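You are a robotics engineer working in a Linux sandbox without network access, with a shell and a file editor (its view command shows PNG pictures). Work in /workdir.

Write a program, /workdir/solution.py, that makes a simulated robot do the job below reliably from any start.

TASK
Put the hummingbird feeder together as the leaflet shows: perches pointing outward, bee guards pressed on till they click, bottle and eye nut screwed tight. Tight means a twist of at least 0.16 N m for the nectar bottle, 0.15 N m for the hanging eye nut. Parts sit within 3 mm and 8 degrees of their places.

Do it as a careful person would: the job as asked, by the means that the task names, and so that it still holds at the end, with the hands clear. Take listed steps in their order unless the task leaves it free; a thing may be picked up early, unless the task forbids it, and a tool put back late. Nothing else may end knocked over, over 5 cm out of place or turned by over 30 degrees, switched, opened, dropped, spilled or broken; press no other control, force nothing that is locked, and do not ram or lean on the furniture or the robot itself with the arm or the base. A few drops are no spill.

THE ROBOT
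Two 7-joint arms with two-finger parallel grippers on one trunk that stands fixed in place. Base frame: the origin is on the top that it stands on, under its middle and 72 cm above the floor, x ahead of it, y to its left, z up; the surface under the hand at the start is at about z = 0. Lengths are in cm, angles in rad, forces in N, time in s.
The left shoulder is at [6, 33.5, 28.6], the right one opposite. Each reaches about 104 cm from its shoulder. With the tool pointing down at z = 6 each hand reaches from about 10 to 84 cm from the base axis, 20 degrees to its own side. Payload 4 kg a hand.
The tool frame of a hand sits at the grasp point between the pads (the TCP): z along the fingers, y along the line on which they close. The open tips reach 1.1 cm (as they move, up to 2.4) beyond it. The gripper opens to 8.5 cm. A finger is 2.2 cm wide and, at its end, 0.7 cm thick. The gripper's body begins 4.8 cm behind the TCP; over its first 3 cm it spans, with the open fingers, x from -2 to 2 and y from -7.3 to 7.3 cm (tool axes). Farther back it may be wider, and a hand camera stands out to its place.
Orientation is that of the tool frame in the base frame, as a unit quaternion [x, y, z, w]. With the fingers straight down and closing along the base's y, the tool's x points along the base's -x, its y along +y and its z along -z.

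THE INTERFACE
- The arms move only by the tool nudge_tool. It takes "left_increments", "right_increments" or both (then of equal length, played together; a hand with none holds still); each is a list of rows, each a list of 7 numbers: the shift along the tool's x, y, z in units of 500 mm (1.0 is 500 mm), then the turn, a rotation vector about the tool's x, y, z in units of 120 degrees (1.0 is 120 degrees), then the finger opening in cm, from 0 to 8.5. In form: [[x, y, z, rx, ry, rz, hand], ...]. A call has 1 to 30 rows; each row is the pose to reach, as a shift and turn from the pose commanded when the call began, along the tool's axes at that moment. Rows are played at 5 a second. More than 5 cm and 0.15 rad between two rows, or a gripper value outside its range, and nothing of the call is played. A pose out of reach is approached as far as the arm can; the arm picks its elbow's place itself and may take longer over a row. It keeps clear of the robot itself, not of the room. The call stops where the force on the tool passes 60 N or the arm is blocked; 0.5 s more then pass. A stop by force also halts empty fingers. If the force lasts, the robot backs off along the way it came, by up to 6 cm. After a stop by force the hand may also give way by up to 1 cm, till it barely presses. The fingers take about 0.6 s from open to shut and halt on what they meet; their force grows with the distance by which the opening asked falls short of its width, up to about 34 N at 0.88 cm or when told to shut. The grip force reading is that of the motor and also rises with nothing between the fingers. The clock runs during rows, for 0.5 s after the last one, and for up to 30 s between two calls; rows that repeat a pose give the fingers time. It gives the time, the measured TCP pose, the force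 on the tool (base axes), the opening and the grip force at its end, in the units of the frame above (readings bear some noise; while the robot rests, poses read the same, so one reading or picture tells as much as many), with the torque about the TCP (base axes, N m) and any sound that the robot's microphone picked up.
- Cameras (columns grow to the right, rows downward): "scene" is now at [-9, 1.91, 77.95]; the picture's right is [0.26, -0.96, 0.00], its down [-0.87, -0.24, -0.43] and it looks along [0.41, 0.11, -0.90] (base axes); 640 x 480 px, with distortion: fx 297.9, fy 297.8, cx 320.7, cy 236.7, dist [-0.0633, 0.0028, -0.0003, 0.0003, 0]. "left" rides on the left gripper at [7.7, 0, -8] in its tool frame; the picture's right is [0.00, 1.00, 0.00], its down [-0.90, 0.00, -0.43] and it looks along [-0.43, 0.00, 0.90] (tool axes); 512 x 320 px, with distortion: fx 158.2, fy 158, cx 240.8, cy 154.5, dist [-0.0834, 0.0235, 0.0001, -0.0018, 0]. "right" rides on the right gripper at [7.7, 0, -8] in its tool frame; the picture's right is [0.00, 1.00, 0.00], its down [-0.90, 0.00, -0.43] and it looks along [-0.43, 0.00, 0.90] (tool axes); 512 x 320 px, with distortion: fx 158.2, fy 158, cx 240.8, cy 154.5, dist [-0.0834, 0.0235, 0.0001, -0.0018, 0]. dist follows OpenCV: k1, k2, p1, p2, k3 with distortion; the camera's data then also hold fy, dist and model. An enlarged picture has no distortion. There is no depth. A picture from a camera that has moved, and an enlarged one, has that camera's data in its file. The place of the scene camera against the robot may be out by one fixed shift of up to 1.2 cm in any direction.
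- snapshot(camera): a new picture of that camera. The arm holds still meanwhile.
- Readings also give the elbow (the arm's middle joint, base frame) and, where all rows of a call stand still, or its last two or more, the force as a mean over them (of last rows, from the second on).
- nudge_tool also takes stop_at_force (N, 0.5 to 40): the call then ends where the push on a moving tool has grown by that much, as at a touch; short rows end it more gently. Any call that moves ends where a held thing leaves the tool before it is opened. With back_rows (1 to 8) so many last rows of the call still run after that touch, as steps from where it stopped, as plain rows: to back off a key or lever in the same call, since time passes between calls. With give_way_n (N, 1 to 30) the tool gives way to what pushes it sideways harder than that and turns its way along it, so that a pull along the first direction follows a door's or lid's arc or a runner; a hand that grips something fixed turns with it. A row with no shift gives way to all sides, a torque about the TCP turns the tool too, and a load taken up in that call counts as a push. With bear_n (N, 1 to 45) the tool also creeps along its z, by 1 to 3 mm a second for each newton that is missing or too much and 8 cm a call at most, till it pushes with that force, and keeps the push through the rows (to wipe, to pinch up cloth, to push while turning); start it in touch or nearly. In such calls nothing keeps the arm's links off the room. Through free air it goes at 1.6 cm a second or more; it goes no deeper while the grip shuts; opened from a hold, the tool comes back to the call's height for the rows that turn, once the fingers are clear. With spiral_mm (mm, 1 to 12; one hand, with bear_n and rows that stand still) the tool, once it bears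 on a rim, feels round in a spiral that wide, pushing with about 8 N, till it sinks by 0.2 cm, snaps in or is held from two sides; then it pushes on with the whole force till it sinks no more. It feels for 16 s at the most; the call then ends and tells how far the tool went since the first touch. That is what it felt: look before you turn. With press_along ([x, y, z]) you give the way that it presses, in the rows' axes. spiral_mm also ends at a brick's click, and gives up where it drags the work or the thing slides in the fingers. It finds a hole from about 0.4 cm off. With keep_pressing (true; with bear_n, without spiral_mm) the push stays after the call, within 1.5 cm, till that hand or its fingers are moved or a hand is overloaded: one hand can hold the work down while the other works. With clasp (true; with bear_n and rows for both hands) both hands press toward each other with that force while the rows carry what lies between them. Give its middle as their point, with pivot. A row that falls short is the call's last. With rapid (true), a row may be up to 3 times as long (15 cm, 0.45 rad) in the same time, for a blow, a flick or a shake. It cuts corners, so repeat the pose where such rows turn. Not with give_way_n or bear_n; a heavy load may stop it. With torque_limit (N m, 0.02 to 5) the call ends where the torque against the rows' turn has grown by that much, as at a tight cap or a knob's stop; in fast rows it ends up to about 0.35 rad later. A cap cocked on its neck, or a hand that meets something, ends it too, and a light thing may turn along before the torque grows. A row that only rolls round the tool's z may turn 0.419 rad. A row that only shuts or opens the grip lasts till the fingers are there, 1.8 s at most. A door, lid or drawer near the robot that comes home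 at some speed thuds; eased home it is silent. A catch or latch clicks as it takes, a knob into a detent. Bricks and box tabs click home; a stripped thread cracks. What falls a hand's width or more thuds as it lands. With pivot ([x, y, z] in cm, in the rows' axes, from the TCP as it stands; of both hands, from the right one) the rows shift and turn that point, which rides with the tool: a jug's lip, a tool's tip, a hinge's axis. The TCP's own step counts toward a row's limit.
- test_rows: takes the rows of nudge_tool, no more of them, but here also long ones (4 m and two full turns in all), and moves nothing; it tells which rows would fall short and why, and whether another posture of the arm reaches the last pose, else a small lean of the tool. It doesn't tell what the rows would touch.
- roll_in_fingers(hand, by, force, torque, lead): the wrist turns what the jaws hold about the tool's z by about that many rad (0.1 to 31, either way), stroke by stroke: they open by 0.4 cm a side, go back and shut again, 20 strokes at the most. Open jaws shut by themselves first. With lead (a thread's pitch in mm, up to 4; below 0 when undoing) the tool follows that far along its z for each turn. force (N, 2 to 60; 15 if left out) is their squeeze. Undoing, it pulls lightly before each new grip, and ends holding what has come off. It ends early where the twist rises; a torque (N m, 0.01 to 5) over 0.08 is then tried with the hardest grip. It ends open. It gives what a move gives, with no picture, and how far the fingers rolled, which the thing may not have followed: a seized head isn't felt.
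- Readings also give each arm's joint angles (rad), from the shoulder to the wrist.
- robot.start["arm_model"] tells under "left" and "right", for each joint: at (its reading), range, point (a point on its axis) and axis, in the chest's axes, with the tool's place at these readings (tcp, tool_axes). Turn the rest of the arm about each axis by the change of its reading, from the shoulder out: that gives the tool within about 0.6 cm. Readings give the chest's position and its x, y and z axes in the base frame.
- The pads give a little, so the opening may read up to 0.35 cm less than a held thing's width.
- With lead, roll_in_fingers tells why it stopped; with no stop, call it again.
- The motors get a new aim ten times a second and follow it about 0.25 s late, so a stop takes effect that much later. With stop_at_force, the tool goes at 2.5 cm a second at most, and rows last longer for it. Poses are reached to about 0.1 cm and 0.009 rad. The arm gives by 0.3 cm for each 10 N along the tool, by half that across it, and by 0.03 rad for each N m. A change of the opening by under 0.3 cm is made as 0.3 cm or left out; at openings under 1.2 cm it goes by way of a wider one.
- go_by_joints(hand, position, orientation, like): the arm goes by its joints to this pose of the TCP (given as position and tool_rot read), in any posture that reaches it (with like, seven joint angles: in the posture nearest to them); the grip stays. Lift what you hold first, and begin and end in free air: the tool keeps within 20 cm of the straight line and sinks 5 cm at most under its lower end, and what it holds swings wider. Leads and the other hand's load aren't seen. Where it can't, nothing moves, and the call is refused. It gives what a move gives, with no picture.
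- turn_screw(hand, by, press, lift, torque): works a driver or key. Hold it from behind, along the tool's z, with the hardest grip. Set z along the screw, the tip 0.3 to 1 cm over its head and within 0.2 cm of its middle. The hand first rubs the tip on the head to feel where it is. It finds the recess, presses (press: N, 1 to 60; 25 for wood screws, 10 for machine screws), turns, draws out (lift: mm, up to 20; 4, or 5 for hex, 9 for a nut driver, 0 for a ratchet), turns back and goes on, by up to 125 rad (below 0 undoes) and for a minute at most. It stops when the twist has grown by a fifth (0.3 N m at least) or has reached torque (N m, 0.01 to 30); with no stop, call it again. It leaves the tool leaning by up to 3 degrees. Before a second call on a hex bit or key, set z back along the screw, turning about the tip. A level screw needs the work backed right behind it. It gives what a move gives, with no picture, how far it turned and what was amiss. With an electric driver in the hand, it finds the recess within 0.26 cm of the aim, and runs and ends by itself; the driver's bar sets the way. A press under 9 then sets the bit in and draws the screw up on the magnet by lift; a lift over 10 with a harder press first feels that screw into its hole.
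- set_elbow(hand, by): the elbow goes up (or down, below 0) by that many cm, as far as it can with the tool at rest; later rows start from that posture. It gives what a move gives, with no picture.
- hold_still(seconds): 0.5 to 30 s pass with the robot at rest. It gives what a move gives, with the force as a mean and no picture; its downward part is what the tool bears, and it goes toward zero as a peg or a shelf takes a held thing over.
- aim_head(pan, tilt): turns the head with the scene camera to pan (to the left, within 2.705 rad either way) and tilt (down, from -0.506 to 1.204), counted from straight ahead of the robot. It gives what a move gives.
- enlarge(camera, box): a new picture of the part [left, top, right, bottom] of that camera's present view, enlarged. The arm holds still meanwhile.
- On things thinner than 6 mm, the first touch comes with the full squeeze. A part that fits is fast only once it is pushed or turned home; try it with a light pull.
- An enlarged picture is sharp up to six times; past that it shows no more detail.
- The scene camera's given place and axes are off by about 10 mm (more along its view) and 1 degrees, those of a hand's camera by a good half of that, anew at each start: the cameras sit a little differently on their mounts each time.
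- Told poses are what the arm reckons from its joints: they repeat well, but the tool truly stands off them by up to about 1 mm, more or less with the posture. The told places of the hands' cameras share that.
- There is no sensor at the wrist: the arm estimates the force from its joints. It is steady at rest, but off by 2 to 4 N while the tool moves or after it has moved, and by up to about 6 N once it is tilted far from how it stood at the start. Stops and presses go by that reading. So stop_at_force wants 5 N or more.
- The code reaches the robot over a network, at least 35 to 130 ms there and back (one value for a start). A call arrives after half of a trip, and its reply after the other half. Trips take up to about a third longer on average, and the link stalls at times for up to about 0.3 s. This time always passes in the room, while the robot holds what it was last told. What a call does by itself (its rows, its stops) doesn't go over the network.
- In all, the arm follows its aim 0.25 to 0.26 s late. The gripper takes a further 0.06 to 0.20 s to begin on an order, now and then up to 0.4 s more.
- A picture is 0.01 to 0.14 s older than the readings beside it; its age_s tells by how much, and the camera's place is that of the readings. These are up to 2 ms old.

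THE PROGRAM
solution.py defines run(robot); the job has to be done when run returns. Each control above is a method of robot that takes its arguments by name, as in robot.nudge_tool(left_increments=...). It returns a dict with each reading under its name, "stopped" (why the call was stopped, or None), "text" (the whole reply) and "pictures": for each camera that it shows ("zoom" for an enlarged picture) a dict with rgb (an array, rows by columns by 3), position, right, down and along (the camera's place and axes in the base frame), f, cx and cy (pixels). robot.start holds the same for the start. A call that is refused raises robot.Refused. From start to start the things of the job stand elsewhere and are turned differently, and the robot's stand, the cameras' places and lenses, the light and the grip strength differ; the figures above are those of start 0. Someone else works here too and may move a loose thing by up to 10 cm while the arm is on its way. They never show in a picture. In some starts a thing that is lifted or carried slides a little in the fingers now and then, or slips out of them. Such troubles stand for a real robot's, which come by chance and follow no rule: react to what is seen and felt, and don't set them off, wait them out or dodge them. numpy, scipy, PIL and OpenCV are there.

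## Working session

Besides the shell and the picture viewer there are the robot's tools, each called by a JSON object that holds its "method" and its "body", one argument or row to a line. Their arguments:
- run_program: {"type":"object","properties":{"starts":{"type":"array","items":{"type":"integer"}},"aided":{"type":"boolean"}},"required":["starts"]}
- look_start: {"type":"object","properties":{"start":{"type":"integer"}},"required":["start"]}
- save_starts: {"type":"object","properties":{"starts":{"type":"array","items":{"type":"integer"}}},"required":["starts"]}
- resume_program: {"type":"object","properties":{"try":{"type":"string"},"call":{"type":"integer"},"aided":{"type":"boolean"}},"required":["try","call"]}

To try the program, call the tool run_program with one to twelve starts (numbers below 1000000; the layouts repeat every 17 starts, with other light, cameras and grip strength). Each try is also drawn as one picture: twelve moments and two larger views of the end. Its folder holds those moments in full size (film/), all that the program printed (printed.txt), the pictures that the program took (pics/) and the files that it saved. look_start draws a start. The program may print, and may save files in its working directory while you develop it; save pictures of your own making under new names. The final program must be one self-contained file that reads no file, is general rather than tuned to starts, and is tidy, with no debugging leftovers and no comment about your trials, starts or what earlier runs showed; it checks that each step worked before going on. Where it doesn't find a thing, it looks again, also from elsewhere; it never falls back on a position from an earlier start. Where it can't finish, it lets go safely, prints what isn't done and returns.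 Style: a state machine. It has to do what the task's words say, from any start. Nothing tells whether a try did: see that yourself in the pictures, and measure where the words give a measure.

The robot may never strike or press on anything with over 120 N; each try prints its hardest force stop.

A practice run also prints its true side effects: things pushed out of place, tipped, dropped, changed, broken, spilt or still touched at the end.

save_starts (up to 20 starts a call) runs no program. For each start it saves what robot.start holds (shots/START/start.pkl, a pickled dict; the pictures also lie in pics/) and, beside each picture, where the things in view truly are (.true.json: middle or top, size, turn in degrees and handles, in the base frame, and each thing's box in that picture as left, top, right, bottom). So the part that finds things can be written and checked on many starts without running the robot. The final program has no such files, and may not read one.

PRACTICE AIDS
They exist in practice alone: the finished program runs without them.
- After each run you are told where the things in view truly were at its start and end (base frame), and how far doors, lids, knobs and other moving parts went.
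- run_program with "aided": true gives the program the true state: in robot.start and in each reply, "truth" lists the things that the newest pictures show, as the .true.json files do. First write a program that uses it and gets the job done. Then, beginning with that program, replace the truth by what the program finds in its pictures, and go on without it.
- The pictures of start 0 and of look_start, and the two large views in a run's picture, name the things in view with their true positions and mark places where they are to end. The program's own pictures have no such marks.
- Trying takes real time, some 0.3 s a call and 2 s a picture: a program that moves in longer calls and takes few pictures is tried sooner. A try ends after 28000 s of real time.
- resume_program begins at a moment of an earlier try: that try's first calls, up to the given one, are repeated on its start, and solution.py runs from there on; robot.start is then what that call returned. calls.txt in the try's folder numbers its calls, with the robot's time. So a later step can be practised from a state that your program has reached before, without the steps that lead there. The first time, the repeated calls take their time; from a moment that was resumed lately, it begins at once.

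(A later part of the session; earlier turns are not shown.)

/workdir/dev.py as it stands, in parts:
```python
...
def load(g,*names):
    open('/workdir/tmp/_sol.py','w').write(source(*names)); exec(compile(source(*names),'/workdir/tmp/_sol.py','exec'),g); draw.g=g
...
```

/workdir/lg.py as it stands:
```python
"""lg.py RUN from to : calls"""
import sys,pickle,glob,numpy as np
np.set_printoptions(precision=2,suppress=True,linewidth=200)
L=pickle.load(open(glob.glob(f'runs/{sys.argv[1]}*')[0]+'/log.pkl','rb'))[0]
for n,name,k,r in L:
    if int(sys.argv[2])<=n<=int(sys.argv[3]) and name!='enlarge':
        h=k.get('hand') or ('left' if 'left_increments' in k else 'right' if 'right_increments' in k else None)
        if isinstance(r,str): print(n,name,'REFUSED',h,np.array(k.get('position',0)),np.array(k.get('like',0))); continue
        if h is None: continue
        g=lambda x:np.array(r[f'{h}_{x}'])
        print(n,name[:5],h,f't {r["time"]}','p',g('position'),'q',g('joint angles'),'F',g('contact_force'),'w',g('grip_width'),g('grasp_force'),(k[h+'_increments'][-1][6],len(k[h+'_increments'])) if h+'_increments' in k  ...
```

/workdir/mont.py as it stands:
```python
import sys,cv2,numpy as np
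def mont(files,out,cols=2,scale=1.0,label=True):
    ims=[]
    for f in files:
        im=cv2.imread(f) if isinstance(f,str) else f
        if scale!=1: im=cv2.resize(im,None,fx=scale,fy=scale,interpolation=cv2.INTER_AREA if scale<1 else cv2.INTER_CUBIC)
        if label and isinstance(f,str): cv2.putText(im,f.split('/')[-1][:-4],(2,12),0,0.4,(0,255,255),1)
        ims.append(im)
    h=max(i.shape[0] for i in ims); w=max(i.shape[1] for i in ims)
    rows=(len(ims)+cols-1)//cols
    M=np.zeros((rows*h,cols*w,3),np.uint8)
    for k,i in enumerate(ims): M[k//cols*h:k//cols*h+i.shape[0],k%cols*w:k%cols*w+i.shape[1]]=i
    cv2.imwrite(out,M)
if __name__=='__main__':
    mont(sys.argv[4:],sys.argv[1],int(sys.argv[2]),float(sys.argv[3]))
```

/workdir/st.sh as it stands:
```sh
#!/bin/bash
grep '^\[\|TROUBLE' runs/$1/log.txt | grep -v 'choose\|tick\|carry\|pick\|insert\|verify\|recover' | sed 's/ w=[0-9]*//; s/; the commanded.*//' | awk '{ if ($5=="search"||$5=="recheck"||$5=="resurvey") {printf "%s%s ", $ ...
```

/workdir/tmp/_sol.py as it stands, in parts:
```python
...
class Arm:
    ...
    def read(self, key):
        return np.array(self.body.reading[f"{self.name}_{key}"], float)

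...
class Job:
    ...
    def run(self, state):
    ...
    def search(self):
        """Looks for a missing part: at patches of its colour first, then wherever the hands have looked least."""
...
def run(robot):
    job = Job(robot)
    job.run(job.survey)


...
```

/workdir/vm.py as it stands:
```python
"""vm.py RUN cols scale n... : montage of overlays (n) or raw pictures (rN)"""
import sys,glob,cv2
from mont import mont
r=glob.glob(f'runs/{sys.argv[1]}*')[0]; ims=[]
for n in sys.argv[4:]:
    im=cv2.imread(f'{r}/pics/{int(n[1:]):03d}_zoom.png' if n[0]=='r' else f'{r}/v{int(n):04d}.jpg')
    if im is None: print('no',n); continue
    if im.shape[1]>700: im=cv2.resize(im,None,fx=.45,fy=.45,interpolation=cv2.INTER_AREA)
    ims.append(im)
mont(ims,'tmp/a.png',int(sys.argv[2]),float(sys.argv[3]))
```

View /workdir/runs/015_start59/film.png

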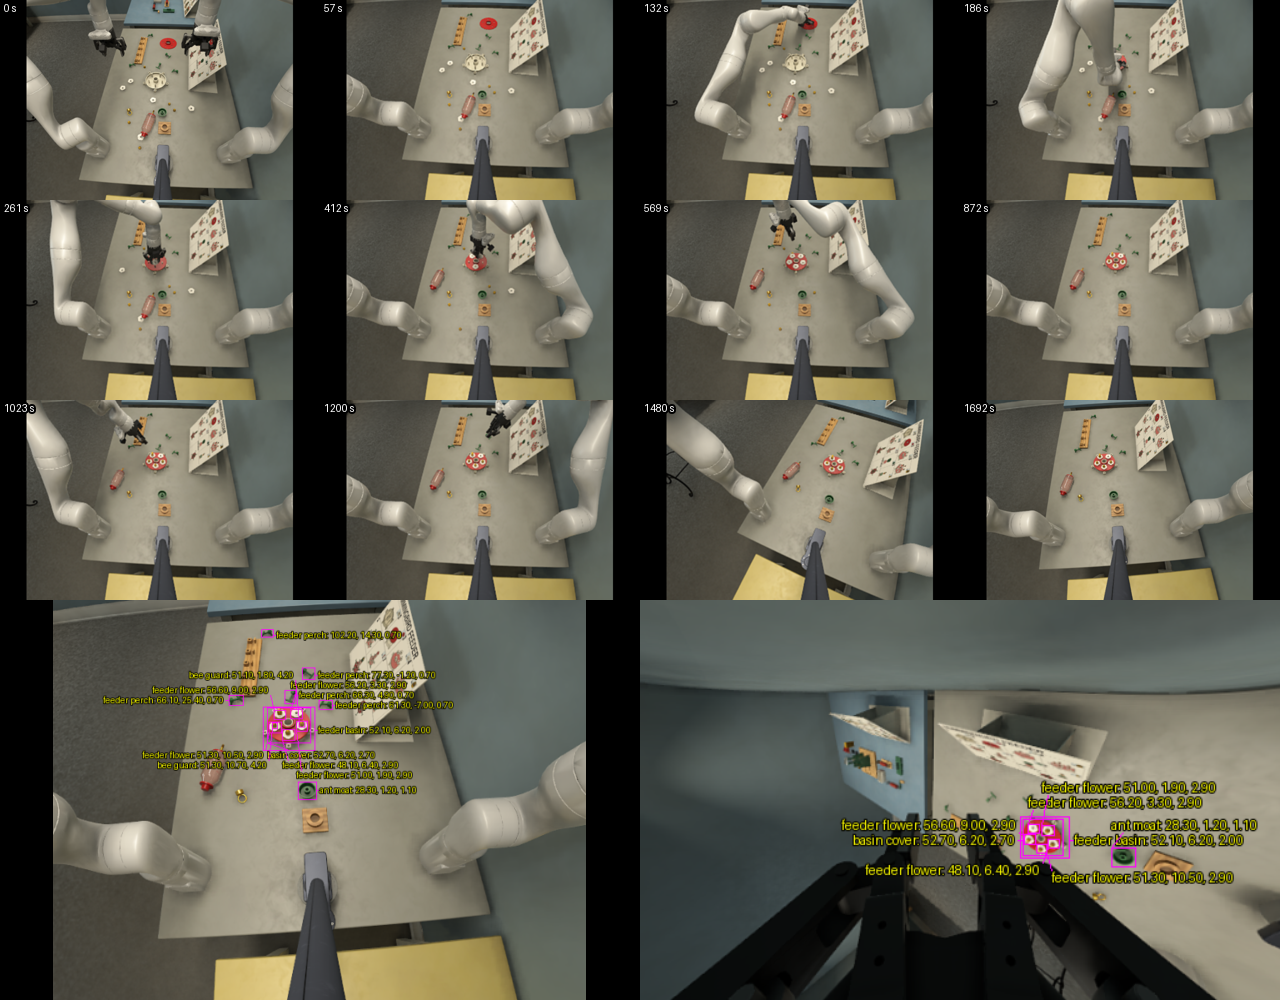

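```bash
cd /workdir && sed -n '/^\[79\]/,/^\[90\]/p' runs/015_start59/log.txt | cut -c1-140 | awk '!(/None$/ && n++>3)'; python lg.py 015_start59 302 322 | cut -c1-170; python vm.py 015_start59 4 0.62 310 311 314 320 321 335 336 339 2>/dev/null
```

```text
[79] #298 t=505 cpu=114 w=1042 make_plan bee guard [34.75 -2.96  0.02] tilt 0 s 0.75
   transfer right seat 0 0 3.01 lean 0>0 w 1.7 open 3.5 3.5 to [56.23  8.89  3.36] tilt 0
[80] #298 t=505 cpu=117 w=1046 pick 
   302 track True [ 0.02  0.02  0.   -0.17 -0.27 -0.54] z 0.01 s 0.88
[81] #306 t=520 cpu=118 w=1067 carry 
   310 measure_load True [-0.3   0.09  0.12 -0.2  -2.06 -3.25] s 0.58 w 1.68 y 0.08
   311 track_feeder True [-0.02  0.    0.02  0.11  0.04 -0.04] s [0.86 0.71]
[82] #311 t=526 cpu=120 w=1083 insert 
   314 measure_load True [-0.07  0.01  0.1   0.02 -0.01 -1.4 ] s 0.58 w 1.68 y 0.09
    local [-0.05  0.05 -0.03] 0.82 0.57
   316 nudge_tool stopped in row 11 (right hand): the force on the tool changed by as much as was asked; the commanded pose now  
    release at [-0.04  0.1   0.38]
[83] #318 t=538 cpu=121 w=1107 verify 
   320 track_feeder True [-0.01 -0.02 -0.02 -0.1   0.07 -0.05] s [0.84 0.67]
   321 seated False [ 0.06 -0.04  0.01 -2.09 -0.14 -4.23] s 0.36 seen 1.00
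   324 track_feeder True [ 0.04  0.01  0.   -0.07  0.02  0.16] s [0.68 0.68]
   325 seated False [-0.14 -0.05  0.01 -2.16 -0.96 -2.11] s 0.34 seen 1.00
   328 track_feeder True [-0.01 -0.03 -0.02  0.12 -0.07  0.02] s [0.76 0.66]
   329 seated False [-0.15  0.15  0.    2.69  1.02  1.46] s 0.28 seen 1.00
[84] #329 t=560 cpu=125 w=1142 reject 
[85] #329 t=560 cpu=125 w=1142 look bee guard [56.22  8.86  3.54] tilt 0 s 0.58
[86] #332 t=564 cpu=127 w=1150 choose 
[87] #332 t=564 cpu=127 w=1150 look bee guard [60.47  9.32  0.  ] tilt 0 s 0.74
[88] #339 t=583 cpu=135 w=1185 make_plan bee guard [60.65  9.95  1.09] tilt 106 s 0.72
   transfer right seat 0 0 0.01 None
   transfer left seat 0 0 0.01 None
   transfer right seat 12 0 0.01 None
   transfer left seat 12 0 0.01 None
[89] #339 t=583 cpu=136 w=1187 choose 
[90] #339 t=583 cpu=136 w=1187 recheck 
303 nudge right t 515.0 p [34.96 -3.09  5.11] q [ 0.81  0.63  0.01  1.95  0.    0.56 -1.37] F [0.  0.4 1.8] w 3.52 0.0 (3.5, 2) 
304 nudge right t 517.4 p [35.06 -3.12  2.68] q [ 0.81  0.69  0.01  1.95 -0.    0.51 -1.36] F [-0.8  0.6  0. ] w 3.52 0.1 (3.5, 9) 
305 nudge right t 518.6 p [35.06 -3.12  2.67] q [ 0.81  0.69  0.01  1.95 -0.    0.51 -1.36] F [-0.8  0.6  0.1] w 1.68 26.0 (0.0, 1) 
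306 nudge right t 520.0 p [35.03 -3.08  8.73] q [ 0.81  0.56  0.02  1.91 -0.    0.68 -1.36] F [-0.1  0.4 -1.1] w 1.68 26.0 (0.0, 4) 
307 go_by right t 521.8 p [35.   -3.12 15.77] q [ 0.82  0.43  0.02  1.83 -0.    0.88 -1.36] F [ 0.8  0.5 -1.7] w 1.68 25.3  
308 go_by right t 524.9 p [54.87  9.72  9.79] q [ 0.73  1.    0.04  0.92 -0.03  1.23 -1.25] F [ 0.  -0.3  0.3] w 1.68 26.1  
312 nudge right t 528.9 p [56.73  8.56  9.49] q [ 0.72  1.01  0.07  0.9  -0.02  1.23 -1.29] F [-0.9  1.9 -0.5] w 1.68 25.7 (0.0, 2) 
315 nudge right t 531.8 p [56.78  8.63  7.64] q [ 0.73  1.03  0.07  0.92 -0.03  1.18 -1.32] F [0.9 0.3 2.1] w 1.68 26.1 (0.0, 2) 
316 nudge right t 534.8 p [56.71  8.68  6.65] q [ 0.72  1.04  0.04  0.93 -0.    1.16 -1.33] F [1.1 1.3 1. ] w 1.68 25.8 (0.0, 11) stopped in row 11 (right hand)
317 nudge right t 536.0 p [56.72  8.68  6.64] q [ 0.72  1.04  0.04  0.92 -0.01  1.17 -1.33] F [1.4 2.4 0.8] w 3.52 0.1 (3.5, 1) 
318 nudge right t 537.6 p [56.57  8.74 11.68] q [ 0.72  0.99  0.04  0.87 -0.01  1.28 -1.33] F [-0.9  0.9 -1.1] w 3.52 0.1 (3.5, 5) 
322 go_by right t 545.2 p [56.2   8.73 20.  ] q [ 0.68  0.79  0.05  1.03 -0.11  1.17 -2.71] F [ 1.2  1.1 -0.4] w 3.52 0.0  
```

View /workdir/tmp/a.png

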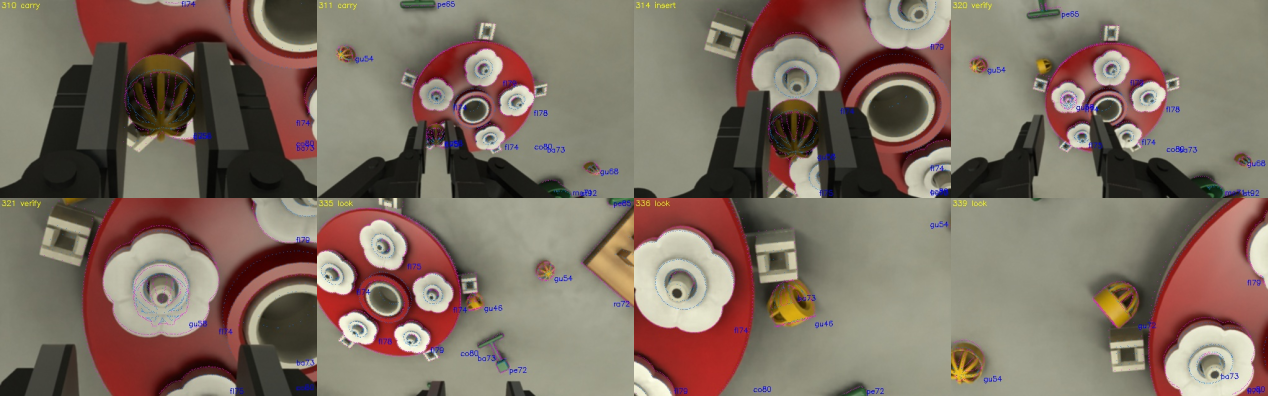

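```bash
cd /workdir && ./st.sh 015_start60 110 | awk 'NR>24' | grep -v 'press' | head -75
```

```text
[73] #322 t=572 cpu=110 look bee guard [27.8  -2.18 -0.01] tilt 0 s 0.71
[74] #326 t=576 cpu=112 make_plan bee guard [28.15 -1.93  0.01] tilt 0 s 0.83
[82] #357 t=621 cpu=119 look bee guard [27.71 12.05 -0.02] tilt 0 s 0.71
[83] #361 t=624 cpu=121 make_plan bee guard [28.03 12.32  0.  ] tilt 0 s 0.78
[91] #392 t=668 cpu=127 look bee guard [24.36  9.3  -0.01] tilt 0 s 0.70
[92] #396 t=672 cpu=129 make_plan bee guard [24.35  9.31 -0.  ] tilt 0 s 0.82
[100] #427 t=716 cpu=136 look bee guard [ 4.78 13.3  -0.  ] tilt 0 s 0.70
[101] #432 t=723 cpu=138 make_plan bee guard [ 4.82 13.29  0.02] tilt 0 s 0.84
[109] #463 t=770 cpu=145 look perch [45.63 23.38  1.2 ] tilt 24 s 0.72
[110] #470 t=781 cpu=153 make_plan perch [46.   23.22  1.14] tilt 23 s 0.81
[117] #495 t=833 cpu=164 look perch [87.53  0.21  1.2 ] tilt 24 s 0.68
[118] #503 t=849 cpu=169 make_plan perch [87.84  0.08  1.15] tilt 23 s 0.79
[125] #528 t=890 cpu=174 look perch [102.5   13.56   1.2 ] tilt 24 s 0.70
[126] #537 t=907 cpu=181 make_plan perch [102.89  13.56   1.25] tilt 24 s 0.83
[128] #537 t=907 cpu=181 look perch [102.89  13.56   1.25] tilt 24 s 0.83
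[129] #544 t=917 cpu=187 make_plan perch [102.87  13.55   1.3 ] tilt 24 s 0.80
[131] #544 t=917 cpu=187 look perch [102.87  13.55   1.3 ] tilt 24 s 0.80
[132] #551 t=933 cpu=192 make_plan perch [102.84  13.59   1.26] tilt 24 s 0.79
[134] #551 t=933 cpu=192 look perch [102.84  13.59   1.26] tilt 24 s 0.79
[135] #558 t=959 cpu=198 make_plan perch [102.88  13.6    1.22] tilt 24 s 0.83
[137] #558 t=959 cpu=198 look perch [102.88  13.6    1.22] tilt 24 s 0.83
[138] #565 t=972 cpu=204 make_plan perch [102.86  13.57   1.32] tilt 24 s 0.84
[140] #565 t=972 cpu=204 look perch [102.86  13.57   1.32] tilt 24 s 0.84
[141] #572 t=988 cpu=208 make_plan perch [102.85  13.59   1.27] tilt 24 s 0.79
[143] #572 t=988 cpu=208 look perch [102.85  13.59   1.27] tilt 24 s 0.79
[144] #579 t=1009 cpu=213 make_plan perch [102.91  13.6    1.29] tilt 24 s 0.83
[146] #579 t=1009 cpu=213 look perch [102.91  13.6    1.29] tilt 24 s 0.83
[147] #586 t=1023 cpu=219 make_plan perch [102.84  13.57   1.35] tilt 24 s 0.83
[149] #586 t=1023 cpu=219 look perch [102.84  13.57   1.35] tilt 24 s 0.83
[150] #593 t=1040 cpu=224 make_plan perch [102.86  13.59   1.24] tilt 24 s 0.79
[152] #593 t=1040 cpu=224 look perch [102.86  13.59   1.24] tilt 24 s 0.79
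[153] #600 t=1063 cpu=229 make_plan perch [102.87  13.58   1.33] tilt 24 s 0.81
[155] #600 t=1063 cpu=230 look perch [102.87  13.58   1.33] tilt 24 s 0.81
[156] #607 t=1085 cpu=234 make_plan perch [102.75  13.65   1.45] tilt 24 s 0.83
[158] #607 t=1085 cpu=234 look perch [102.75  13.65   1.45] tilt 24 s 0.83
[159] #615 t=1107 cpu=240 make_plan perch [102.84  13.58   1.31] tilt 24 s 0.81
[161] #615 t=1107 cpu=240 look perch [102.84  13.58   1.31] tilt 24 s 0.81
[162] #622 t=1123 cpu=245 make_plan perch [102.88  13.6    1.2 ] tilt 24 s 0.78
[164] #622 t=1123 cpu=246 look perch [102.88  13.6    1.2 ] tilt 24 s 0.78
[165] #629 t=1146 cpu=250 make_plan perch [102.8   13.63   1.41] tilt 24 s 0.83
[167] #629 t=1146 cpu=251 look perch [102.8   13.63   1.41] tilt 24 s 0.83
[168] #636 t=1160 cpu=255 make_plan perch [102.87  13.56   1.34] tilt 24 s 0.84
[170] #636 t=1160 cpu=256 look perch [102.87  13.56   1.34] tilt 24 s 0.84
[171] #643 t=1176 cpu=260 make_plan perch [102.85  13.59   1.27] tilt 24 s 0.79
[173] #643 t=1176 cpu=261 look perch [102.85  13.59   1.27] tilt 24 s 0.79
[174] #650 t=1198 cpu=265 make_plan perch [102.88  13.59   1.31] tilt 24 s 0.82
[176] #650 t=1198 cpu=265 look perch [102.88  13.59   1.31] tilt 24 s 0.82
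[177] #657 t=1213 cpu=270 make_plan perch [102.86  13.59   1.25] tilt 24 s 0.78
[179] #657 t=1213 cpu=270 look perch [102.86  13.59   1.25] tilt 24 s 0.78
[180] #664 t=1227 cpu=276 make_plan perch [102.85  13.56   1.31] tilt 24 s 0.83
[182] #664 t=1227 cpu=277 look perch [102.85  13.56   1.31] tilt 24 s 0.83
[183] #671 t=1250 cpu=282 make_plan perch [102.89  13.61   1.33] tilt 24 s 0.81
[185] #671 t=1250 cpu=283 look perch [102.89  13.61   1.33] tilt 24 s 0.81
[186] #678 t=1267 cpu=288 make_plan perch [102.84  13.59   1.28] tilt 24 s 0.79
[188] #678 t=1267 cpu=288 look perch [102.84  13.59   1.28] tilt 24 s 0.79
[189] #685 t=1292 cpu=293 make_plan perch [102.9   13.58   1.18] tilt 24 s 0.85
[191] #685 t=1292 cpu=294 look perch [102.9   13.58   1.18] tilt 24 s 0.85
[192] #692 t=1304 cpu=299 make_plan perch [102.86  13.56   1.34] tilt 24 s 0.83
[194] #692 t=1304 cpu=299 look perch [102.86  13.56   1.34] tilt 24 s 0.83
[195] #699 t=1327 cpu=305 make_plan perch [102.88  13.59   1.32] tilt 24 s 0.82
[197] #699 t=1327 cpu=305 look perch [102.88  13.59   1.32] tilt 24 s 0.82
[198] #706 t=1344 cpu=310 make_plan perch [102.86  13.59   1.24] tilt 24 s 0.79
[200] #706 t=1344 cpu=310 look perch [102.86  13.59   1.24] tilt 24 s 0.79
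[201] #713 t=1361 cpu=314 make_plan perch [102.91  13.57   1.23] tilt 24 s 0.81
[203] #713 t=1361 cpu=315 look perch [102.91  13.57   1.23] tilt 24 s 0.81
[204] #720 t=1385 cpu=319 make_plan perch [102.86  13.6    1.29] tilt 24 s 0.83
[206] #720 t=1385 cpu=319 look perch [102.86  13.6    1.29] tilt 24 s 0.83
[207] #727 t=1397 cpu=325 make_plan perch [102.86  13.57   1.31] tilt 24 s 0.83
[209] #727 t=1397 cpu=325 look perch [102.86  13.57   1.31] tilt 24 s 0.83
[210] #734 t=1414 cpu=332 make_plan perch [102.85  13.58   1.25] tilt 24 s 0.79
[212] #734 t=1414 cpu=332 look perch [102.85  13.58   1.25] tilt 24 s 0.79
[213] #741 t=1438 cpu=338 make_plan perch [102.86  13.59   1.38] tilt 24 s 0.82
[215] #741 t=1438 cpu=339 look perch [102.86  13.59   1.38] tilt 24 s 0.82
[216] #748 t=1455 cpu=345 make_plan perch [102.85  13.59   1.26] tilt 24 s 0.79
[218] #748 t=1455 cpu=345 look perch [102.85  13.59   1.26] tilt 24 s 0.79
```

View /workdir/runs/015_start60/film.png

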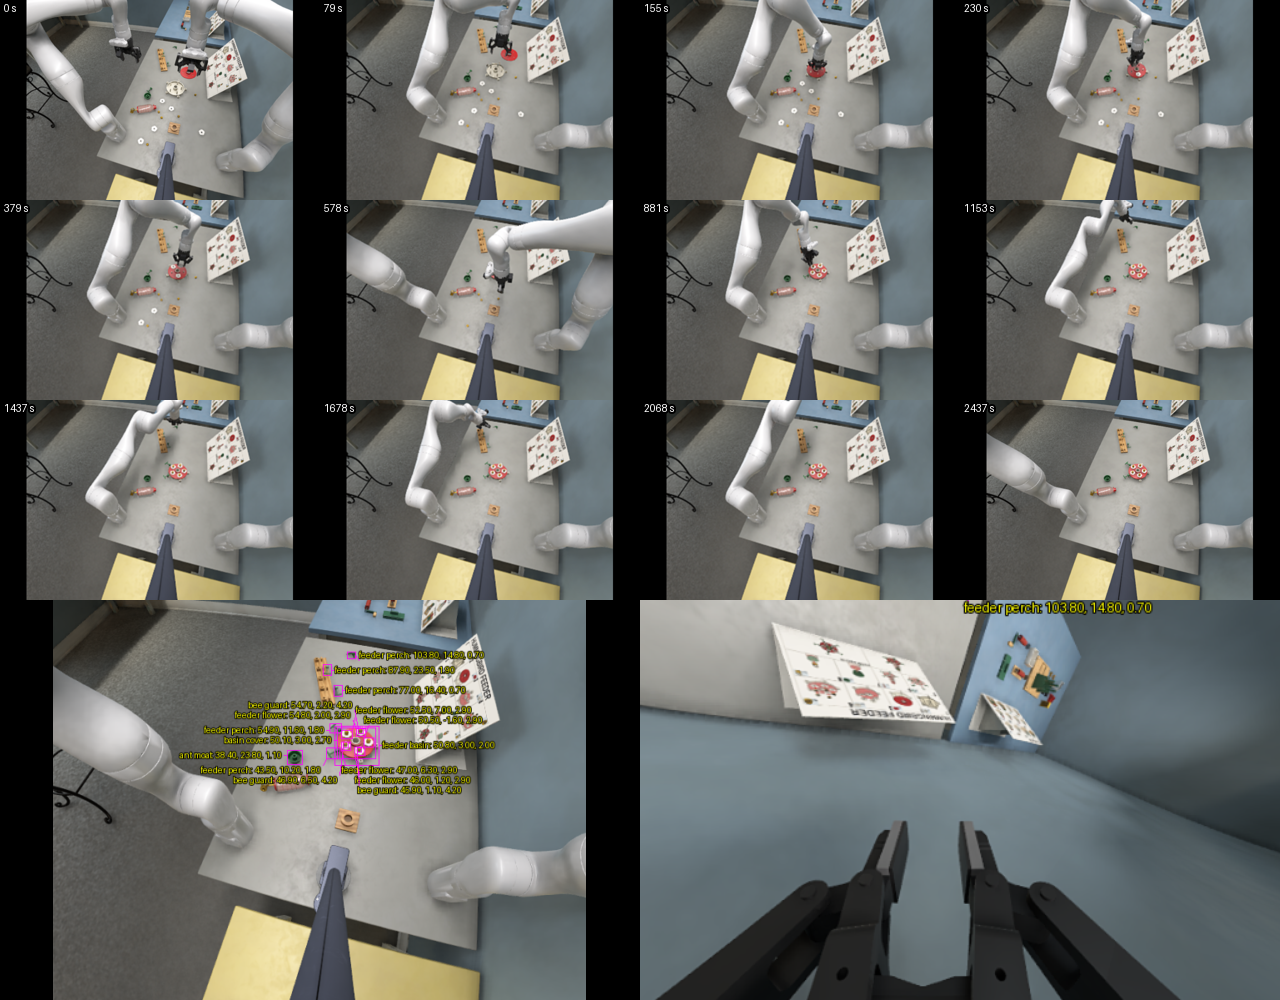

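```bash
cd /workdir && ./st.sh 015_start55 110 | grep -v 'press' | awk '/perch/{f=1} f' | head -70; grep -n -B12 -A8 'does not go onto' runs/015_start60/log.txt | sed 's/; the commanded.*//; s/the force on the tool changed by as much as was asked/force/' | cut -c1-130
```

```text
[124] #453 t=762 cpu=160 look perch [49.19  2.74  0.74] tilt 91 s 0.70
[125] #460 t=775 cpu=167 make_plan perch [49.4   2.67  0.93] tilt 89 s 0.74
[128] #472 t=810 cpu=177 set_down 
[130] #476 t=817 cpu=177 look perch [33.42  3.02  1.2 ] tilt 24 s 0.77
[131] #484 t=830 cpu=185 make_plan perch [33.69  3.04  1.18] tilt 23 s 0.82
[138] #510 t=890 cpu=192 look perch [48.25 19.7   1.2 ] tilt 24 s 0.79
[139] #519 t=907 cpu=198 make_plan perch [48.31 19.51  1.14] tilt 23 s 0.83
[146] #543 t=959 cpu=208 look perch [80.06 16.64  1.2 ] tilt 24 s 0.65
[147] #551 t=976 cpu=215 make_plan perch [79.45 16.44  1.47] tilt 172 s 0.81
[149] #551 t=976 cpu=215 look perch [81.96 21.33  1.19] tilt 23 s 0.78
[150] #558 t=991 cpu=222 make_plan perch [81.94 21.35  1.23] tilt 23 s 0.77
[157] #589 t=1049 cpu=229 look perch [97.89  6.85  1.2 ] tilt 24 s 0.66
[158] #596 t=1064 cpu=234 make_plan perch [97.76  7.19  1.3 ] tilt 23 s 0.81
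[161] #611 t=1097 cpu=236 set_down 
[163] #615 t=1103 cpu=236 look perch [27.57 -9.08  1.2 ] tilt 23 s 0.84
[164] #622 t=1114 cpu=241 make_plan perch [27.47 -9.08  1.24] tilt 23 s 0.79
[171] #647 t=1160 cpu=247 look perch [79.45 16.44  1.47] tilt 172 s 0.81
[172] #656 t=1179 cpu=252 make_plan perch [79.46 16.44  1.45] tilt 172 s 0.81
[175] #669 t=1210 cpu=255 set_down 
[177] #673 t=1218 cpu=255 look perch [32.97  1.01  1.2 ] tilt 24 s 0.76
[178] #680 t=1228 cpu=261 make_plan perch [33.35  1.61  1.29] tilt 23 s 0.81
[181] #692 t=1276 cpu=295 set_down 
[183] #696 t=1282 cpu=295 look perch [41.91 12.97  1.2 ] tilt 24 s 0.85
[184] #703 t=1294 cpu=300 make_plan perch [41.94 12.95  1.37] tilt 23 s 0.81
[187] #715 t=1342 cpu=337 set_down 
[189] #719 t=1348 cpu=337 look perch [30.03 -8.05  1.2 ] tilt 23 s 0.80
[190] #726 t=1360 cpu=342 make_plan perch [29.87 -8.09  1.25] tilt 23 s 0.83
[193] #738 t=1400 cpu=362 set_down 
[195] #742 t=1406 cpu=362 look perch [36.02  6.99  1.2 ] tilt 23 s 0.89
[196] #749 t=1418 cpu=369 make_plan perch [35.94  7.03  1.26] tilt 23 s 0.83
[199] #760 t=1465 cpu=409 set_down 
[201] #764 t=1471 cpu=409 look perch [42.01 13.04  1.2 ] tilt 24 s 0.86
[202] #771 t=1483 cpu=415 make_plan perch [42.02 13.04  1.25] tilt 22 s 0.83
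[205] #783 t=1532 cpu=452 set_down 
[207] #787 t=1538 cpu=452 look perch [60.05 28.01  1.2 ] tilt 24 s 0.81
[208] #794 t=1549 cpu=458 make_plan perch [60.04 28.04  1.34] tilt 23 s 0.82
[211] #807 t=1598 cpu=489 set_down 
[213] #811 t=1604 cpu=489 look perch [32.98  0.91  1.2 ] tilt 24 s 0.85
[214] #818 t=1616 cpu=494 make_plan perch [33.02  0.96  1.27] tilt 23 s 0.82
[217] #829 t=1662 cpu=523 set_down 
[219] #833 t=1668 cpu=523 look perch [27.03 -8.03  1.2 ] tilt 23 s 0.79
[220] #840 t=1681 cpu=530 make_plan perch [26.83 -8.02  1.31] tilt 24 s 0.82
[223] #852 t=1727 cpu=555 set_down 
[225] #856 t=1733 cpu=555 look perch [36.03  6.94  1.2 ] tilt 23 s 0.88
[226] #863 t=1746 cpu=563 make_plan perch [36.06  7.    1.26] tilt 22 s 0.82
[229] #874 t=1792 cpu=599 set_down 
[231] #878 t=1798 cpu=600 look perch [42.04 13.01  1.2 ] tilt 24 s 0.81
[232] #885 t=1811 cpu=607 make_plan perch [41.9  12.98  1.31] tilt 24 s 0.83
[235] #896 t=1857 cpu=649 set_down 
[237] #900 t=1863 cpu=649 look perch [36.01  7.07  1.2 ] tilt 24 s 0.85
[238] #907 t=1875 cpu=656 make_plan perch [36.05  7.02  1.26] tilt 22 s 0.83
[241] #918 t=1922 cpu=689 set_down 
[243] #922 t=1928 cpu=689 look perch [42.03 16.01  1.2 ] tilt 24 s 0.85
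[244] #929 t=1941 cpu=695 make_plan perch [42.01 16.01  1.28] tilt 23 s 0.81
[247] #940 t=1987 cpu=737 set_down 
[249] #944 t=1993 cpu=737 look perch [47.97 24.95  1.2 ] tilt 23 s 0.83
[250] #951 t=2006 cpu=743 make_plan perch [47.81 24.95  1.3 ] tilt 24 s 0.82
[253] #962 t=2052 cpu=787 set_down 
[255] #966 t=2058 cpu=787 look perch [42.07 15.97  1.2 ] tilt 23 s 0.82
[256] #973 t=2070 cpu=793 make_plan perch [42.1  15.96  1.34] tilt 23 s 0.81
[259] #984 t=2116 cpu=836 set_down 
[261] #988 t=2122 cpu=837 look perch [48.01 25.03  1.2 ] tilt 23 s 0.81
[262] #995 t=2136 cpu=843 make_plan perch [47.84 24.95  1.33] tilt 23 s 0.83
[265] #1006 t=2182 cpu=883 set_down 
[267] #1010 t=2188 cpu=883 look perch [42.06 15.97  1.2 ] tilt 23 s 0.81
[268] #1017 t=2200 cpu=889 make_plan perch [41.9  15.95  1.3 ] tilt 23 s 0.83
[271] #1028 t=2246 cpu=931 set_down 
[272] #1032 t=2252 cpu=931 end 
77-   158 measure_load False [0. 0. 0. 0. 0. 0.] s 0.75 w 3.33 y -0.09
78-    local [ 0.01 -0.1  -0.02] 0.90 0.38
79-   160 nudge_tool stopped in row 16 (left hand): force
80-   161 nudge_tool  {'the left tool went since the first touch': [-0.05, 0.03, -0.05]}
81-    spiral [ 0.04 -0.05  0.72] -> [ 0.04 -0.07  0.67]
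82-   164 track_feeder False [0. 0. 0. 0. 0. 0.] s [0.34 0.34]
83-   167 measure_load False [0. 0. 0. 0. 0. 0.] s 0.75 w 3.33 y -0.09
84-    local [-0.32 -0.33 -0.02] 0.54 0.31
85-   169 nudge_tool stopped in row 15 (left hand): force
86-   170 nudge_tool  {'the left tool went since the first touch': [-0.29, -0.52, -0.12]}
87-    spiral [-0.32 -0.29  0.71] -> [-0.54 -0.85  0.58]
88-   173 track_feeder False [0. 0. 0. 0. 0. 0.] s [0.25 0.25]
89:TROUBLE the flower does not go onto its seat
90-[33] #173 t=340 cpu=72 w=815 recover 
91-[34] #173 t=340 cpu=72 w=815 replan 
92-[35] #173 t=340 cpu=72 w=815 carry 
93-   177 measure_load True [ -0.24  -0.04  -0.66   0.95 -41.92   3.62] s 0.81 w 3.33 y -0.11
94-[36] #177 t=346 cpu=73 w=827 set_down 
95-[37] #181 t=353 cpu=73 w=835 choose 
96-[38] #181 t=353 cpu=73 w=836 look flower [ 34.98 -11.99   0.  ] tilt 0 s 0.81
97-[39] #185 t=356 cpu=75 w=844 make_plan flower [ 34.44 -12.93   0.05] tilt 0 s 0.82
```

View /workdir/runs/015_start55/film.png

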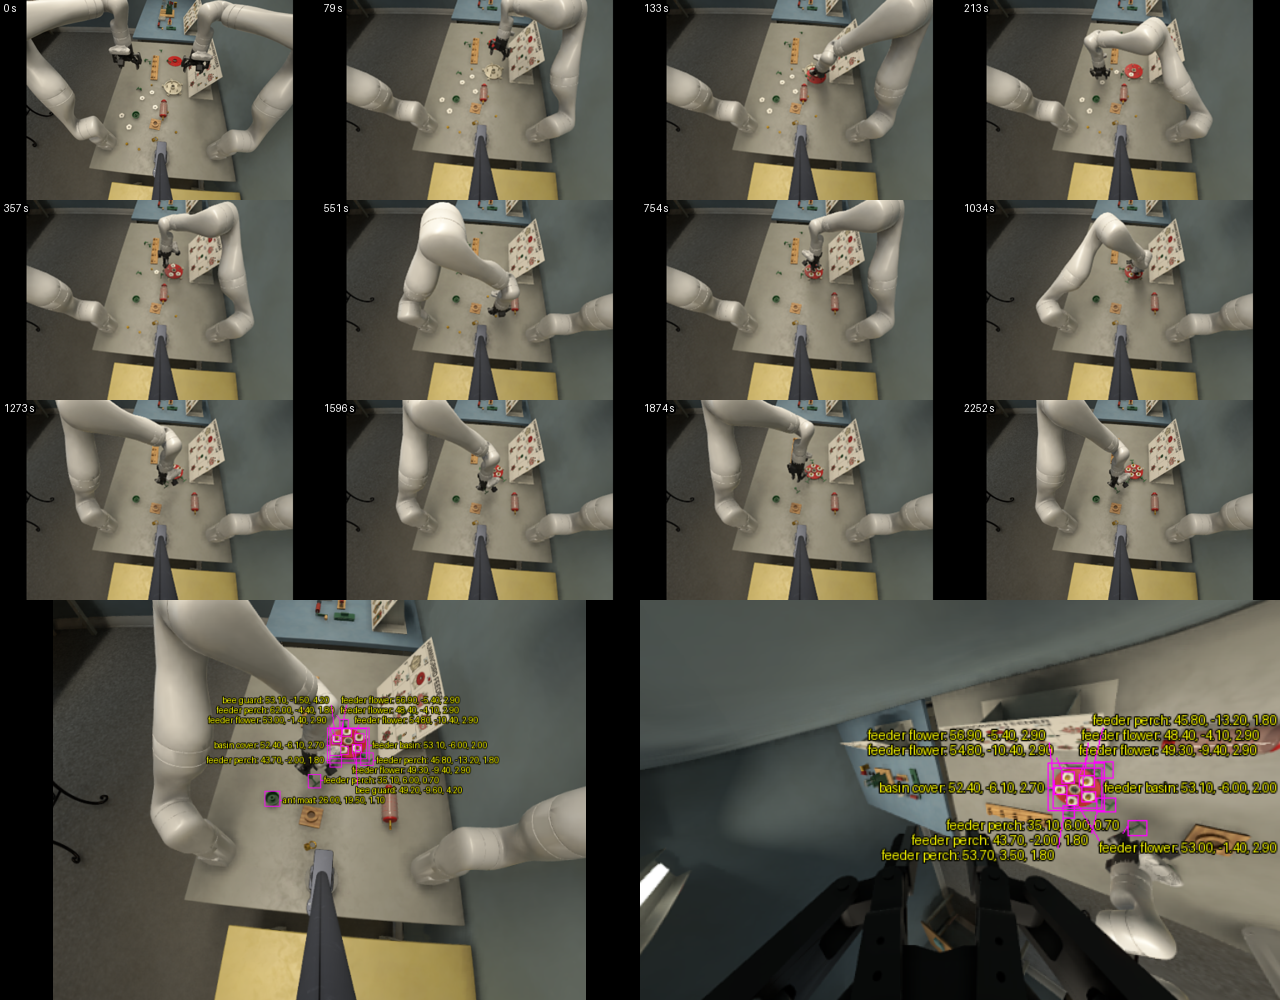

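```bash
cd /workdir && cat > tmp/t6.py <<'E'
import re,subprocess,glob,sys
for s in (51,53,55,56,61):
    L=open(f'runs/015_start{s}/log.txt').read().split('\n')
    for i,l in enumerate(L):
        if 'not as planned' in l:
            n=int(re.search(r'#(\d+)',L[i+1]).group(1))
            print('==',s,l)
            for x in L[i-4:i]:
                if 'None' not in x: print(x[:130])
            print(subprocess.run(f'python lg.py 015_start{s} {n-3} {n-2} | cut -c1-150',shell=True,capture_output=True,text=True).stdout,end='')
            print([x[:90] for x in L[i+1:i+8] if 'make_plan' in x][:1])
E
python tmp/t6.py
```

```text
== 51 TROUBLE the grip on the eye nut is not as planned
   transfer left aside 0 0 1.18 lean 30>68 w 2.87 open 4.7 4.7 to [50.   -2.58  0.25] tilt 12
[179] #758 t=1469 cpu=334 w=3469 pick 
   762 track True [ 0.06 -0.03  0.02 -0.55  0.07  0.34] z 0.09 s 0.75
764 nudge left t 1481.3 p [37.14 -5.5   2.92] q [ 1.01  1.09 -0.03  1.09  0.24  1.44  0.36] F [ 2.1 -0.1  1.2] w 4.68 0.1 (4.67, 9) 
765 nudge left t 1482.7 p [37.15 -5.55  2.91] q [ 1.    1.1  -0.04  1.09  0.24  1.45  0.36] F [ 0.6 -0.9  0.5] w 0.0 31.3 (0.0, 1) 
['[183] #771 t=1492 cpu=336 w=3499 make_plan eye nut [37.93 -1.41  1.45] tilt 109 s 0.68']
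== 53 TROUBLE the grip on the cover is not as planned
[25] #109 t=234 cpu=73 w=506 make_plan cover [36.11 49.02 -0.03] tilt 0 s 0.78
   transfer left seat 0 0 4.92 lean 0>0 w 4.6 open 6.4 6.4 to [36.42 20.4   2.05] tilt 0
[26] #109 t=234 cpu=78 w=515 pick 
   113 track True [ 0.01  0.09  0.04  0.1  -0.01 -0.02] z -0.02 s 0.86
115 nudge left t 249.5 p [36.03 48.78  2.8 ] q [-0.46  0.59  0.03  2.21 -0.05  0.33 -0.73] F [ 0.6  0.5 -0.3] w 6.37 0.1 (6.3999999999999995, 9) 
116 nudge left t 250.8 p [36.04 48.79  2.81] q [-0.46  0.59  0.03  2.21 -0.05  0.33 -0.73] F [ 0.6  0.5 -0.6] w 0.0 26.1 (0.0, 1) 
['[32] #124 t=266 cpu=84 w=558 make_plan cover [43.38 52.49  0.02] tilt 0 s 0.87']
== 55 TROUBLE the grip on the flower is not as planned
[13] #69 t=153 cpu=59 w=396 make_plan flower [46.6  10.42  0.  ] tilt 0 s 0.83
   transfer right seat 0 0 1.80 lean 0>0 w 3.6 open 5.4 5.4 to [53.17 -1.27  2.38] tilt 0
[14] #69 t=153 cpu=61 w=399 pick 
   73 track True [-0.    0.06  0.01 -0.03  0.33 -0.15] z 0.00 s 0.86
75 nudge right t 164.7 p [46.73 10.47  2.47] q [ 0.83  0.97  0.02  1.25 -0.03  0.93 -2.17] F [ 1.1 -0.3  2.3] w 5.37 0.1 (5.4, 9) 
76 nudge right t 166.1 p [46.74 10.48  2.52] q [ 0.83  0.97  0.02  1.25 -0.03  0.93 -2.17] F [ 1.4 -0.3  2.3] w 0.0 26.8 (0.0, 1) 
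['[18] #82 t=172 cpu=64 w=430 make_plan flower [33.68  6.57  0.02] tilt 0 s 0.83']
== 56 TROUBLE the grip on the flower is not as planned
   transfer right seat 0 0 0.45 lean 40>40 w 3.6 open 5.4 5.4 to [ 25.48 -26.63   2.43] tilt 0
[94] #292 t=565 cpu=170 w=1184 pick 
   300 track True [-0.02  0.13 -0.09  0.86 -0.81  0.04] z 0.01 s 0.91
   303 nudge_tool stopped in row 1 (right hand): the held thing left the tool; the commanded pose is now the measured one 
302 nudge right t 591.0 p [  7.82 -43.43   2.64] q [-2.32  0.9  -0.45  2.38  0.18  0.62  2.58] F [ 1.9  0.5 -0.4] w 5.4 0.0 (5.4, 9) 
303 nudge right t 592.2 p [  7.83 -43.42   2.63] q [-2.32  0.9  -0.45  2.38  0.18  0.62  2.58] F [1.6 1.6 0.3] w 0.0 35.9 (0.0, 1) stopped in row 1 (r
['[100] #316 t=614 cpu=173 w=1242 make_plan flower [  5.09 -47.8    0.11] tilt 0 s 0.77']
== 56 TROUBLE the grip on the bee guard is not as planned
   423 track True [ 0.1   0.03  0.04  0.49  0.32 -0.28] z 0.04 s 0.84
   424 nudge_tool  {'left hand out of reach, approached as far as the arm can': "row 1 (row 1: the arm would meet the robot's body
   425 nudge_tool  {'left hand out of reach, approached as far as the arm can': "row 2 (row 2: the arm would meet the robot's body
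   428 nudge_tool  {'left hand out of reach, approached as far as the arm can': "row 1 (row 1: the arm would meet the robot's body
425 nudge left t 782.7 p [ 16.19 -26.17   7.3 ] q [ 1.39  0.91  0.02  1.2  -0.05  1.04  2.5 ] F [ 1.9 -1.4 -1.1] w 3.48 0.1 (3.5, 16) 
426 nudge left t 783.9 p [ 16.2  -26.21   7.35] q [ 1.39  0.91  0.02  1.19 -0.05  1.04  2.5 ] F [ 2.6 -1.2 -1. ] w 0.0 35.2 (0.0, 1) 
['[131] #432 t=791 cpu=203 w=1556 make_plan bee guard [ 22.27 -44.13  -0.  ] tilt 0 s 0.80']
== 61 TROUBLE the grip on the flower is not as planned
   transfer right seat 0 0 0.78 lean 40>40 w 3.6 open 5.4 5.4 to [ 25.58 -27.42   2.45] tilt 0
[76] #252 t=443 cpu=112 w=897 pick 
   260 track True [-0.07  0.14 -0.    1.14  0.94 -0.2 ] z 0.02 s 0.94
262 nudge right t 464.5 p [ 11.97 -42.66   2.74] q [-0.62  0.86  0.46  2.3  -0.35  0.81 -2.65] F [2.4 0.6 1.7] w 5.41 0.1 (5.4, 9) 
263 nudge right t 465.9 p [ 11.98 -42.67   2.74] q [-0.62  0.86  0.46  2.3  -0.35  0.81 -2.65] F [2.  1.4 2.2] w 0.0 20.3 (0.0, 1) 
['[82] #276 t=503 cpu=117 w=977 make_plan flower [ 13.69 -47.48   0.02] tilt 0 s 0.80']
== 61 TROUBLE the grip on the flower is not as planned
[82] #276 t=503 cpu=117 w=977 make_plan flower [ 13.69 -47.48   0.02] tilt 0 s 0.80
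   transfer left seat 0 0 0.87 lean 40>40 w 3.6 open 5.4 4.2 to [ 25.58 -27.42   2.45] tilt 0
[83] #276 t=503 cpu=118 w=979 pick 
   280 track True [ 0.02 -0.03  0.04 -1.82  0.96 -0.04] z 0.03 s 0.87
282 nudge left t 513.2 p [ 14.16 -47.1    2.7 ] q [ 1.22  1.25 -0.09  0.86 -0.8   0.75  1.52] F [1.5 0.4 1.2] w 5.41 0.1 (5.4, 9) 
283 nudge left t 514.8 p [ 14.11 -47.09   2.71] q [ 1.22  1.25 -0.1   0.87 -0.8   0.74  1.53] F [0.4 0.6 1.2] w 0.0 24.2 (0.0, 1) 
['[89] #292 t=525 cpu=123 w=1019 make_plan flower [ 19.17 -40.94   0.03] tilt 0 s 0.82']
```

```bash
cd /workdir && python - <<'E'
import pickle,numpy as np
for s,a,b in ((53,113,118),(55,73,78),(56,300,305),(56,423,428),(61,260,265),(61,280,285),(51,762,767)):
    L=pickle.load(open(f'runs/015_start{s}/log.pkl','rb'))[0]
    print('==',s)
    for n,name,k,r in L:
        if a<=n<=b and name=='nudge_tool':
            h='left' if 'left_increments' in k else 'right'
            ex={x:y for x,y in r.items() if not x.startswith(('left_','right_','left j','right j','chest','head','stopped in','hardest','stops so')) and x not in('time','text','pictures','truth') and y}
            print(n,r['time'],r[h+'_position'],r[h+'_grip_width'],str(ex)[:330])
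E
grep -n 'track \(True\|False\)' runs/015_start5[35]/log.txt | head -0; for s in 51 52 53 54 55 56 57 58 59 60 61 62; do echo $s $(grep -c ' track False' runs/015_start$s/log.txt) $(grep -c 'slipped\|held thing left the tool; th.*meas$' runs/015_start$s/log.txt) $(grep -c REFUSED runs/015_start$s/log.txt); done; grep -h REFUSED runs/015_start*/log.txt | cut -c1-120 | sort | uniq -c
```

```text
== 53
114 247.1 [36.01, 48.75, 5.19] 6.37 {}
115 249.5 [36.03, 48.78, 2.8] 6.37 {}
116 250.8 [36.04, 48.79, 2.81] 0.0 {}
117 252.0 [36.04, 48.79, 2.82] 6.43 {}
118 253.5 [36.07, 48.85, 7.65] 6.43 {}
== 55
74 162.3 [46.69, 10.48, 4.99] 5.37 {}
75 164.7 [46.73, 10.47, 2.47] 5.37 {}
76 166.1 [46.74, 10.48, 2.52] 0.0 {}
77 167.3 [46.74, 10.48, 2.51] 5.39 {}
78 168.7 [46.78, 10.5, 7.62] 5.39 {}
== 56
301 588.6 [6.82, -44.68, 4.6] 5.4 {}
302 591.0 [7.82, -43.43, 2.64] 5.4 {}
303 592.2 [7.83, -43.42, 2.63] 0.0 {'stopped': 'stopped in row 1 (right hand): the held thing left the tool; the commanded pose is now the measured one'}
304 593.6 [7.83, -43.42, 2.63] 5.4 {}
305 595.0 [5.74, -45.96, 6.42] 5.4 {}
== 56
424 781.7 [16.22, -26.16, 7.4] 3.48 {'left hand out of reach, approached as far as the arm can': "row 1 (row 1: the arm would meet the robot's body; short by 1.1 cm and 0.035 rad)"}
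425 782.7 [16.19, -26.17, 7.3] 3.48 {'left hand out of reach, approached as far as the arm can': "row 2 (row 2: the arm would meet the robot's body; short by 0.5 cm and 0.0 rad)"}
426 783.9 [16.2, -26.21, 7.35] 0.0 {}
427 785.1 [16.2, -26.21, 7.35] 3.48 {}
428 785.8 [16.2, -26.21, 7.35] 3.48 {'left hand out of reach, approached as far as the arm can': "row 1 (row 1: the arm would meet the robot's body; short by 0.7 cm and 0.052 rad)"}
== 61
261 462.1 [12.91, -43.93, 4.52] 5.41 {}
262 464.5 [11.97, -42.66, 2.74] 5.41 {}
263 465.9 [11.98, -42.67, 2.74] 0.0 {}
264 467.1 [11.98, -42.67, 2.74] 5.45 {}
265 469.3 [13.93, -45.31, 6.36] 5.45 {}
== 61
281 510.8 [15.18, -45.77, 4.53] 5.41 {}
282 513.2 [14.16, -47.1, 2.7] 5.41 {}
283 514.8 [14.11, -47.09, 2.71] 0.0 {}
284 516.2 [14.12, -47.09, 2.72] 5.41 {}
285 517.6 [16.13, -44.37, 6.43] 5.41 {}
== 51
763 1478.9 [37.33, -6.68, 5.11] 4.68 {}
764 1481.3 [37.14, -5.5, 2.92] 4.68 {}
765 1482.7 [37.15, -5.55, 2.91] 0.0 {}
766 1483.9 [37.15, -5.54, 2.91] 4.64 {}
767 1485.3 [37.49, -7.91, 7.29] 4.64 {}
51 0 0 2
52 0 0 11
53 0 0 1
54 0 0 1
55 0 0 1
56 0 1 1
57 1 0 1
58 0 0 1
59 0 1 0
60 0 0 0
61 1 0 3
62 0 0 6
     28   REFUSED go_by_joints it found no way there; nothing moved
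```

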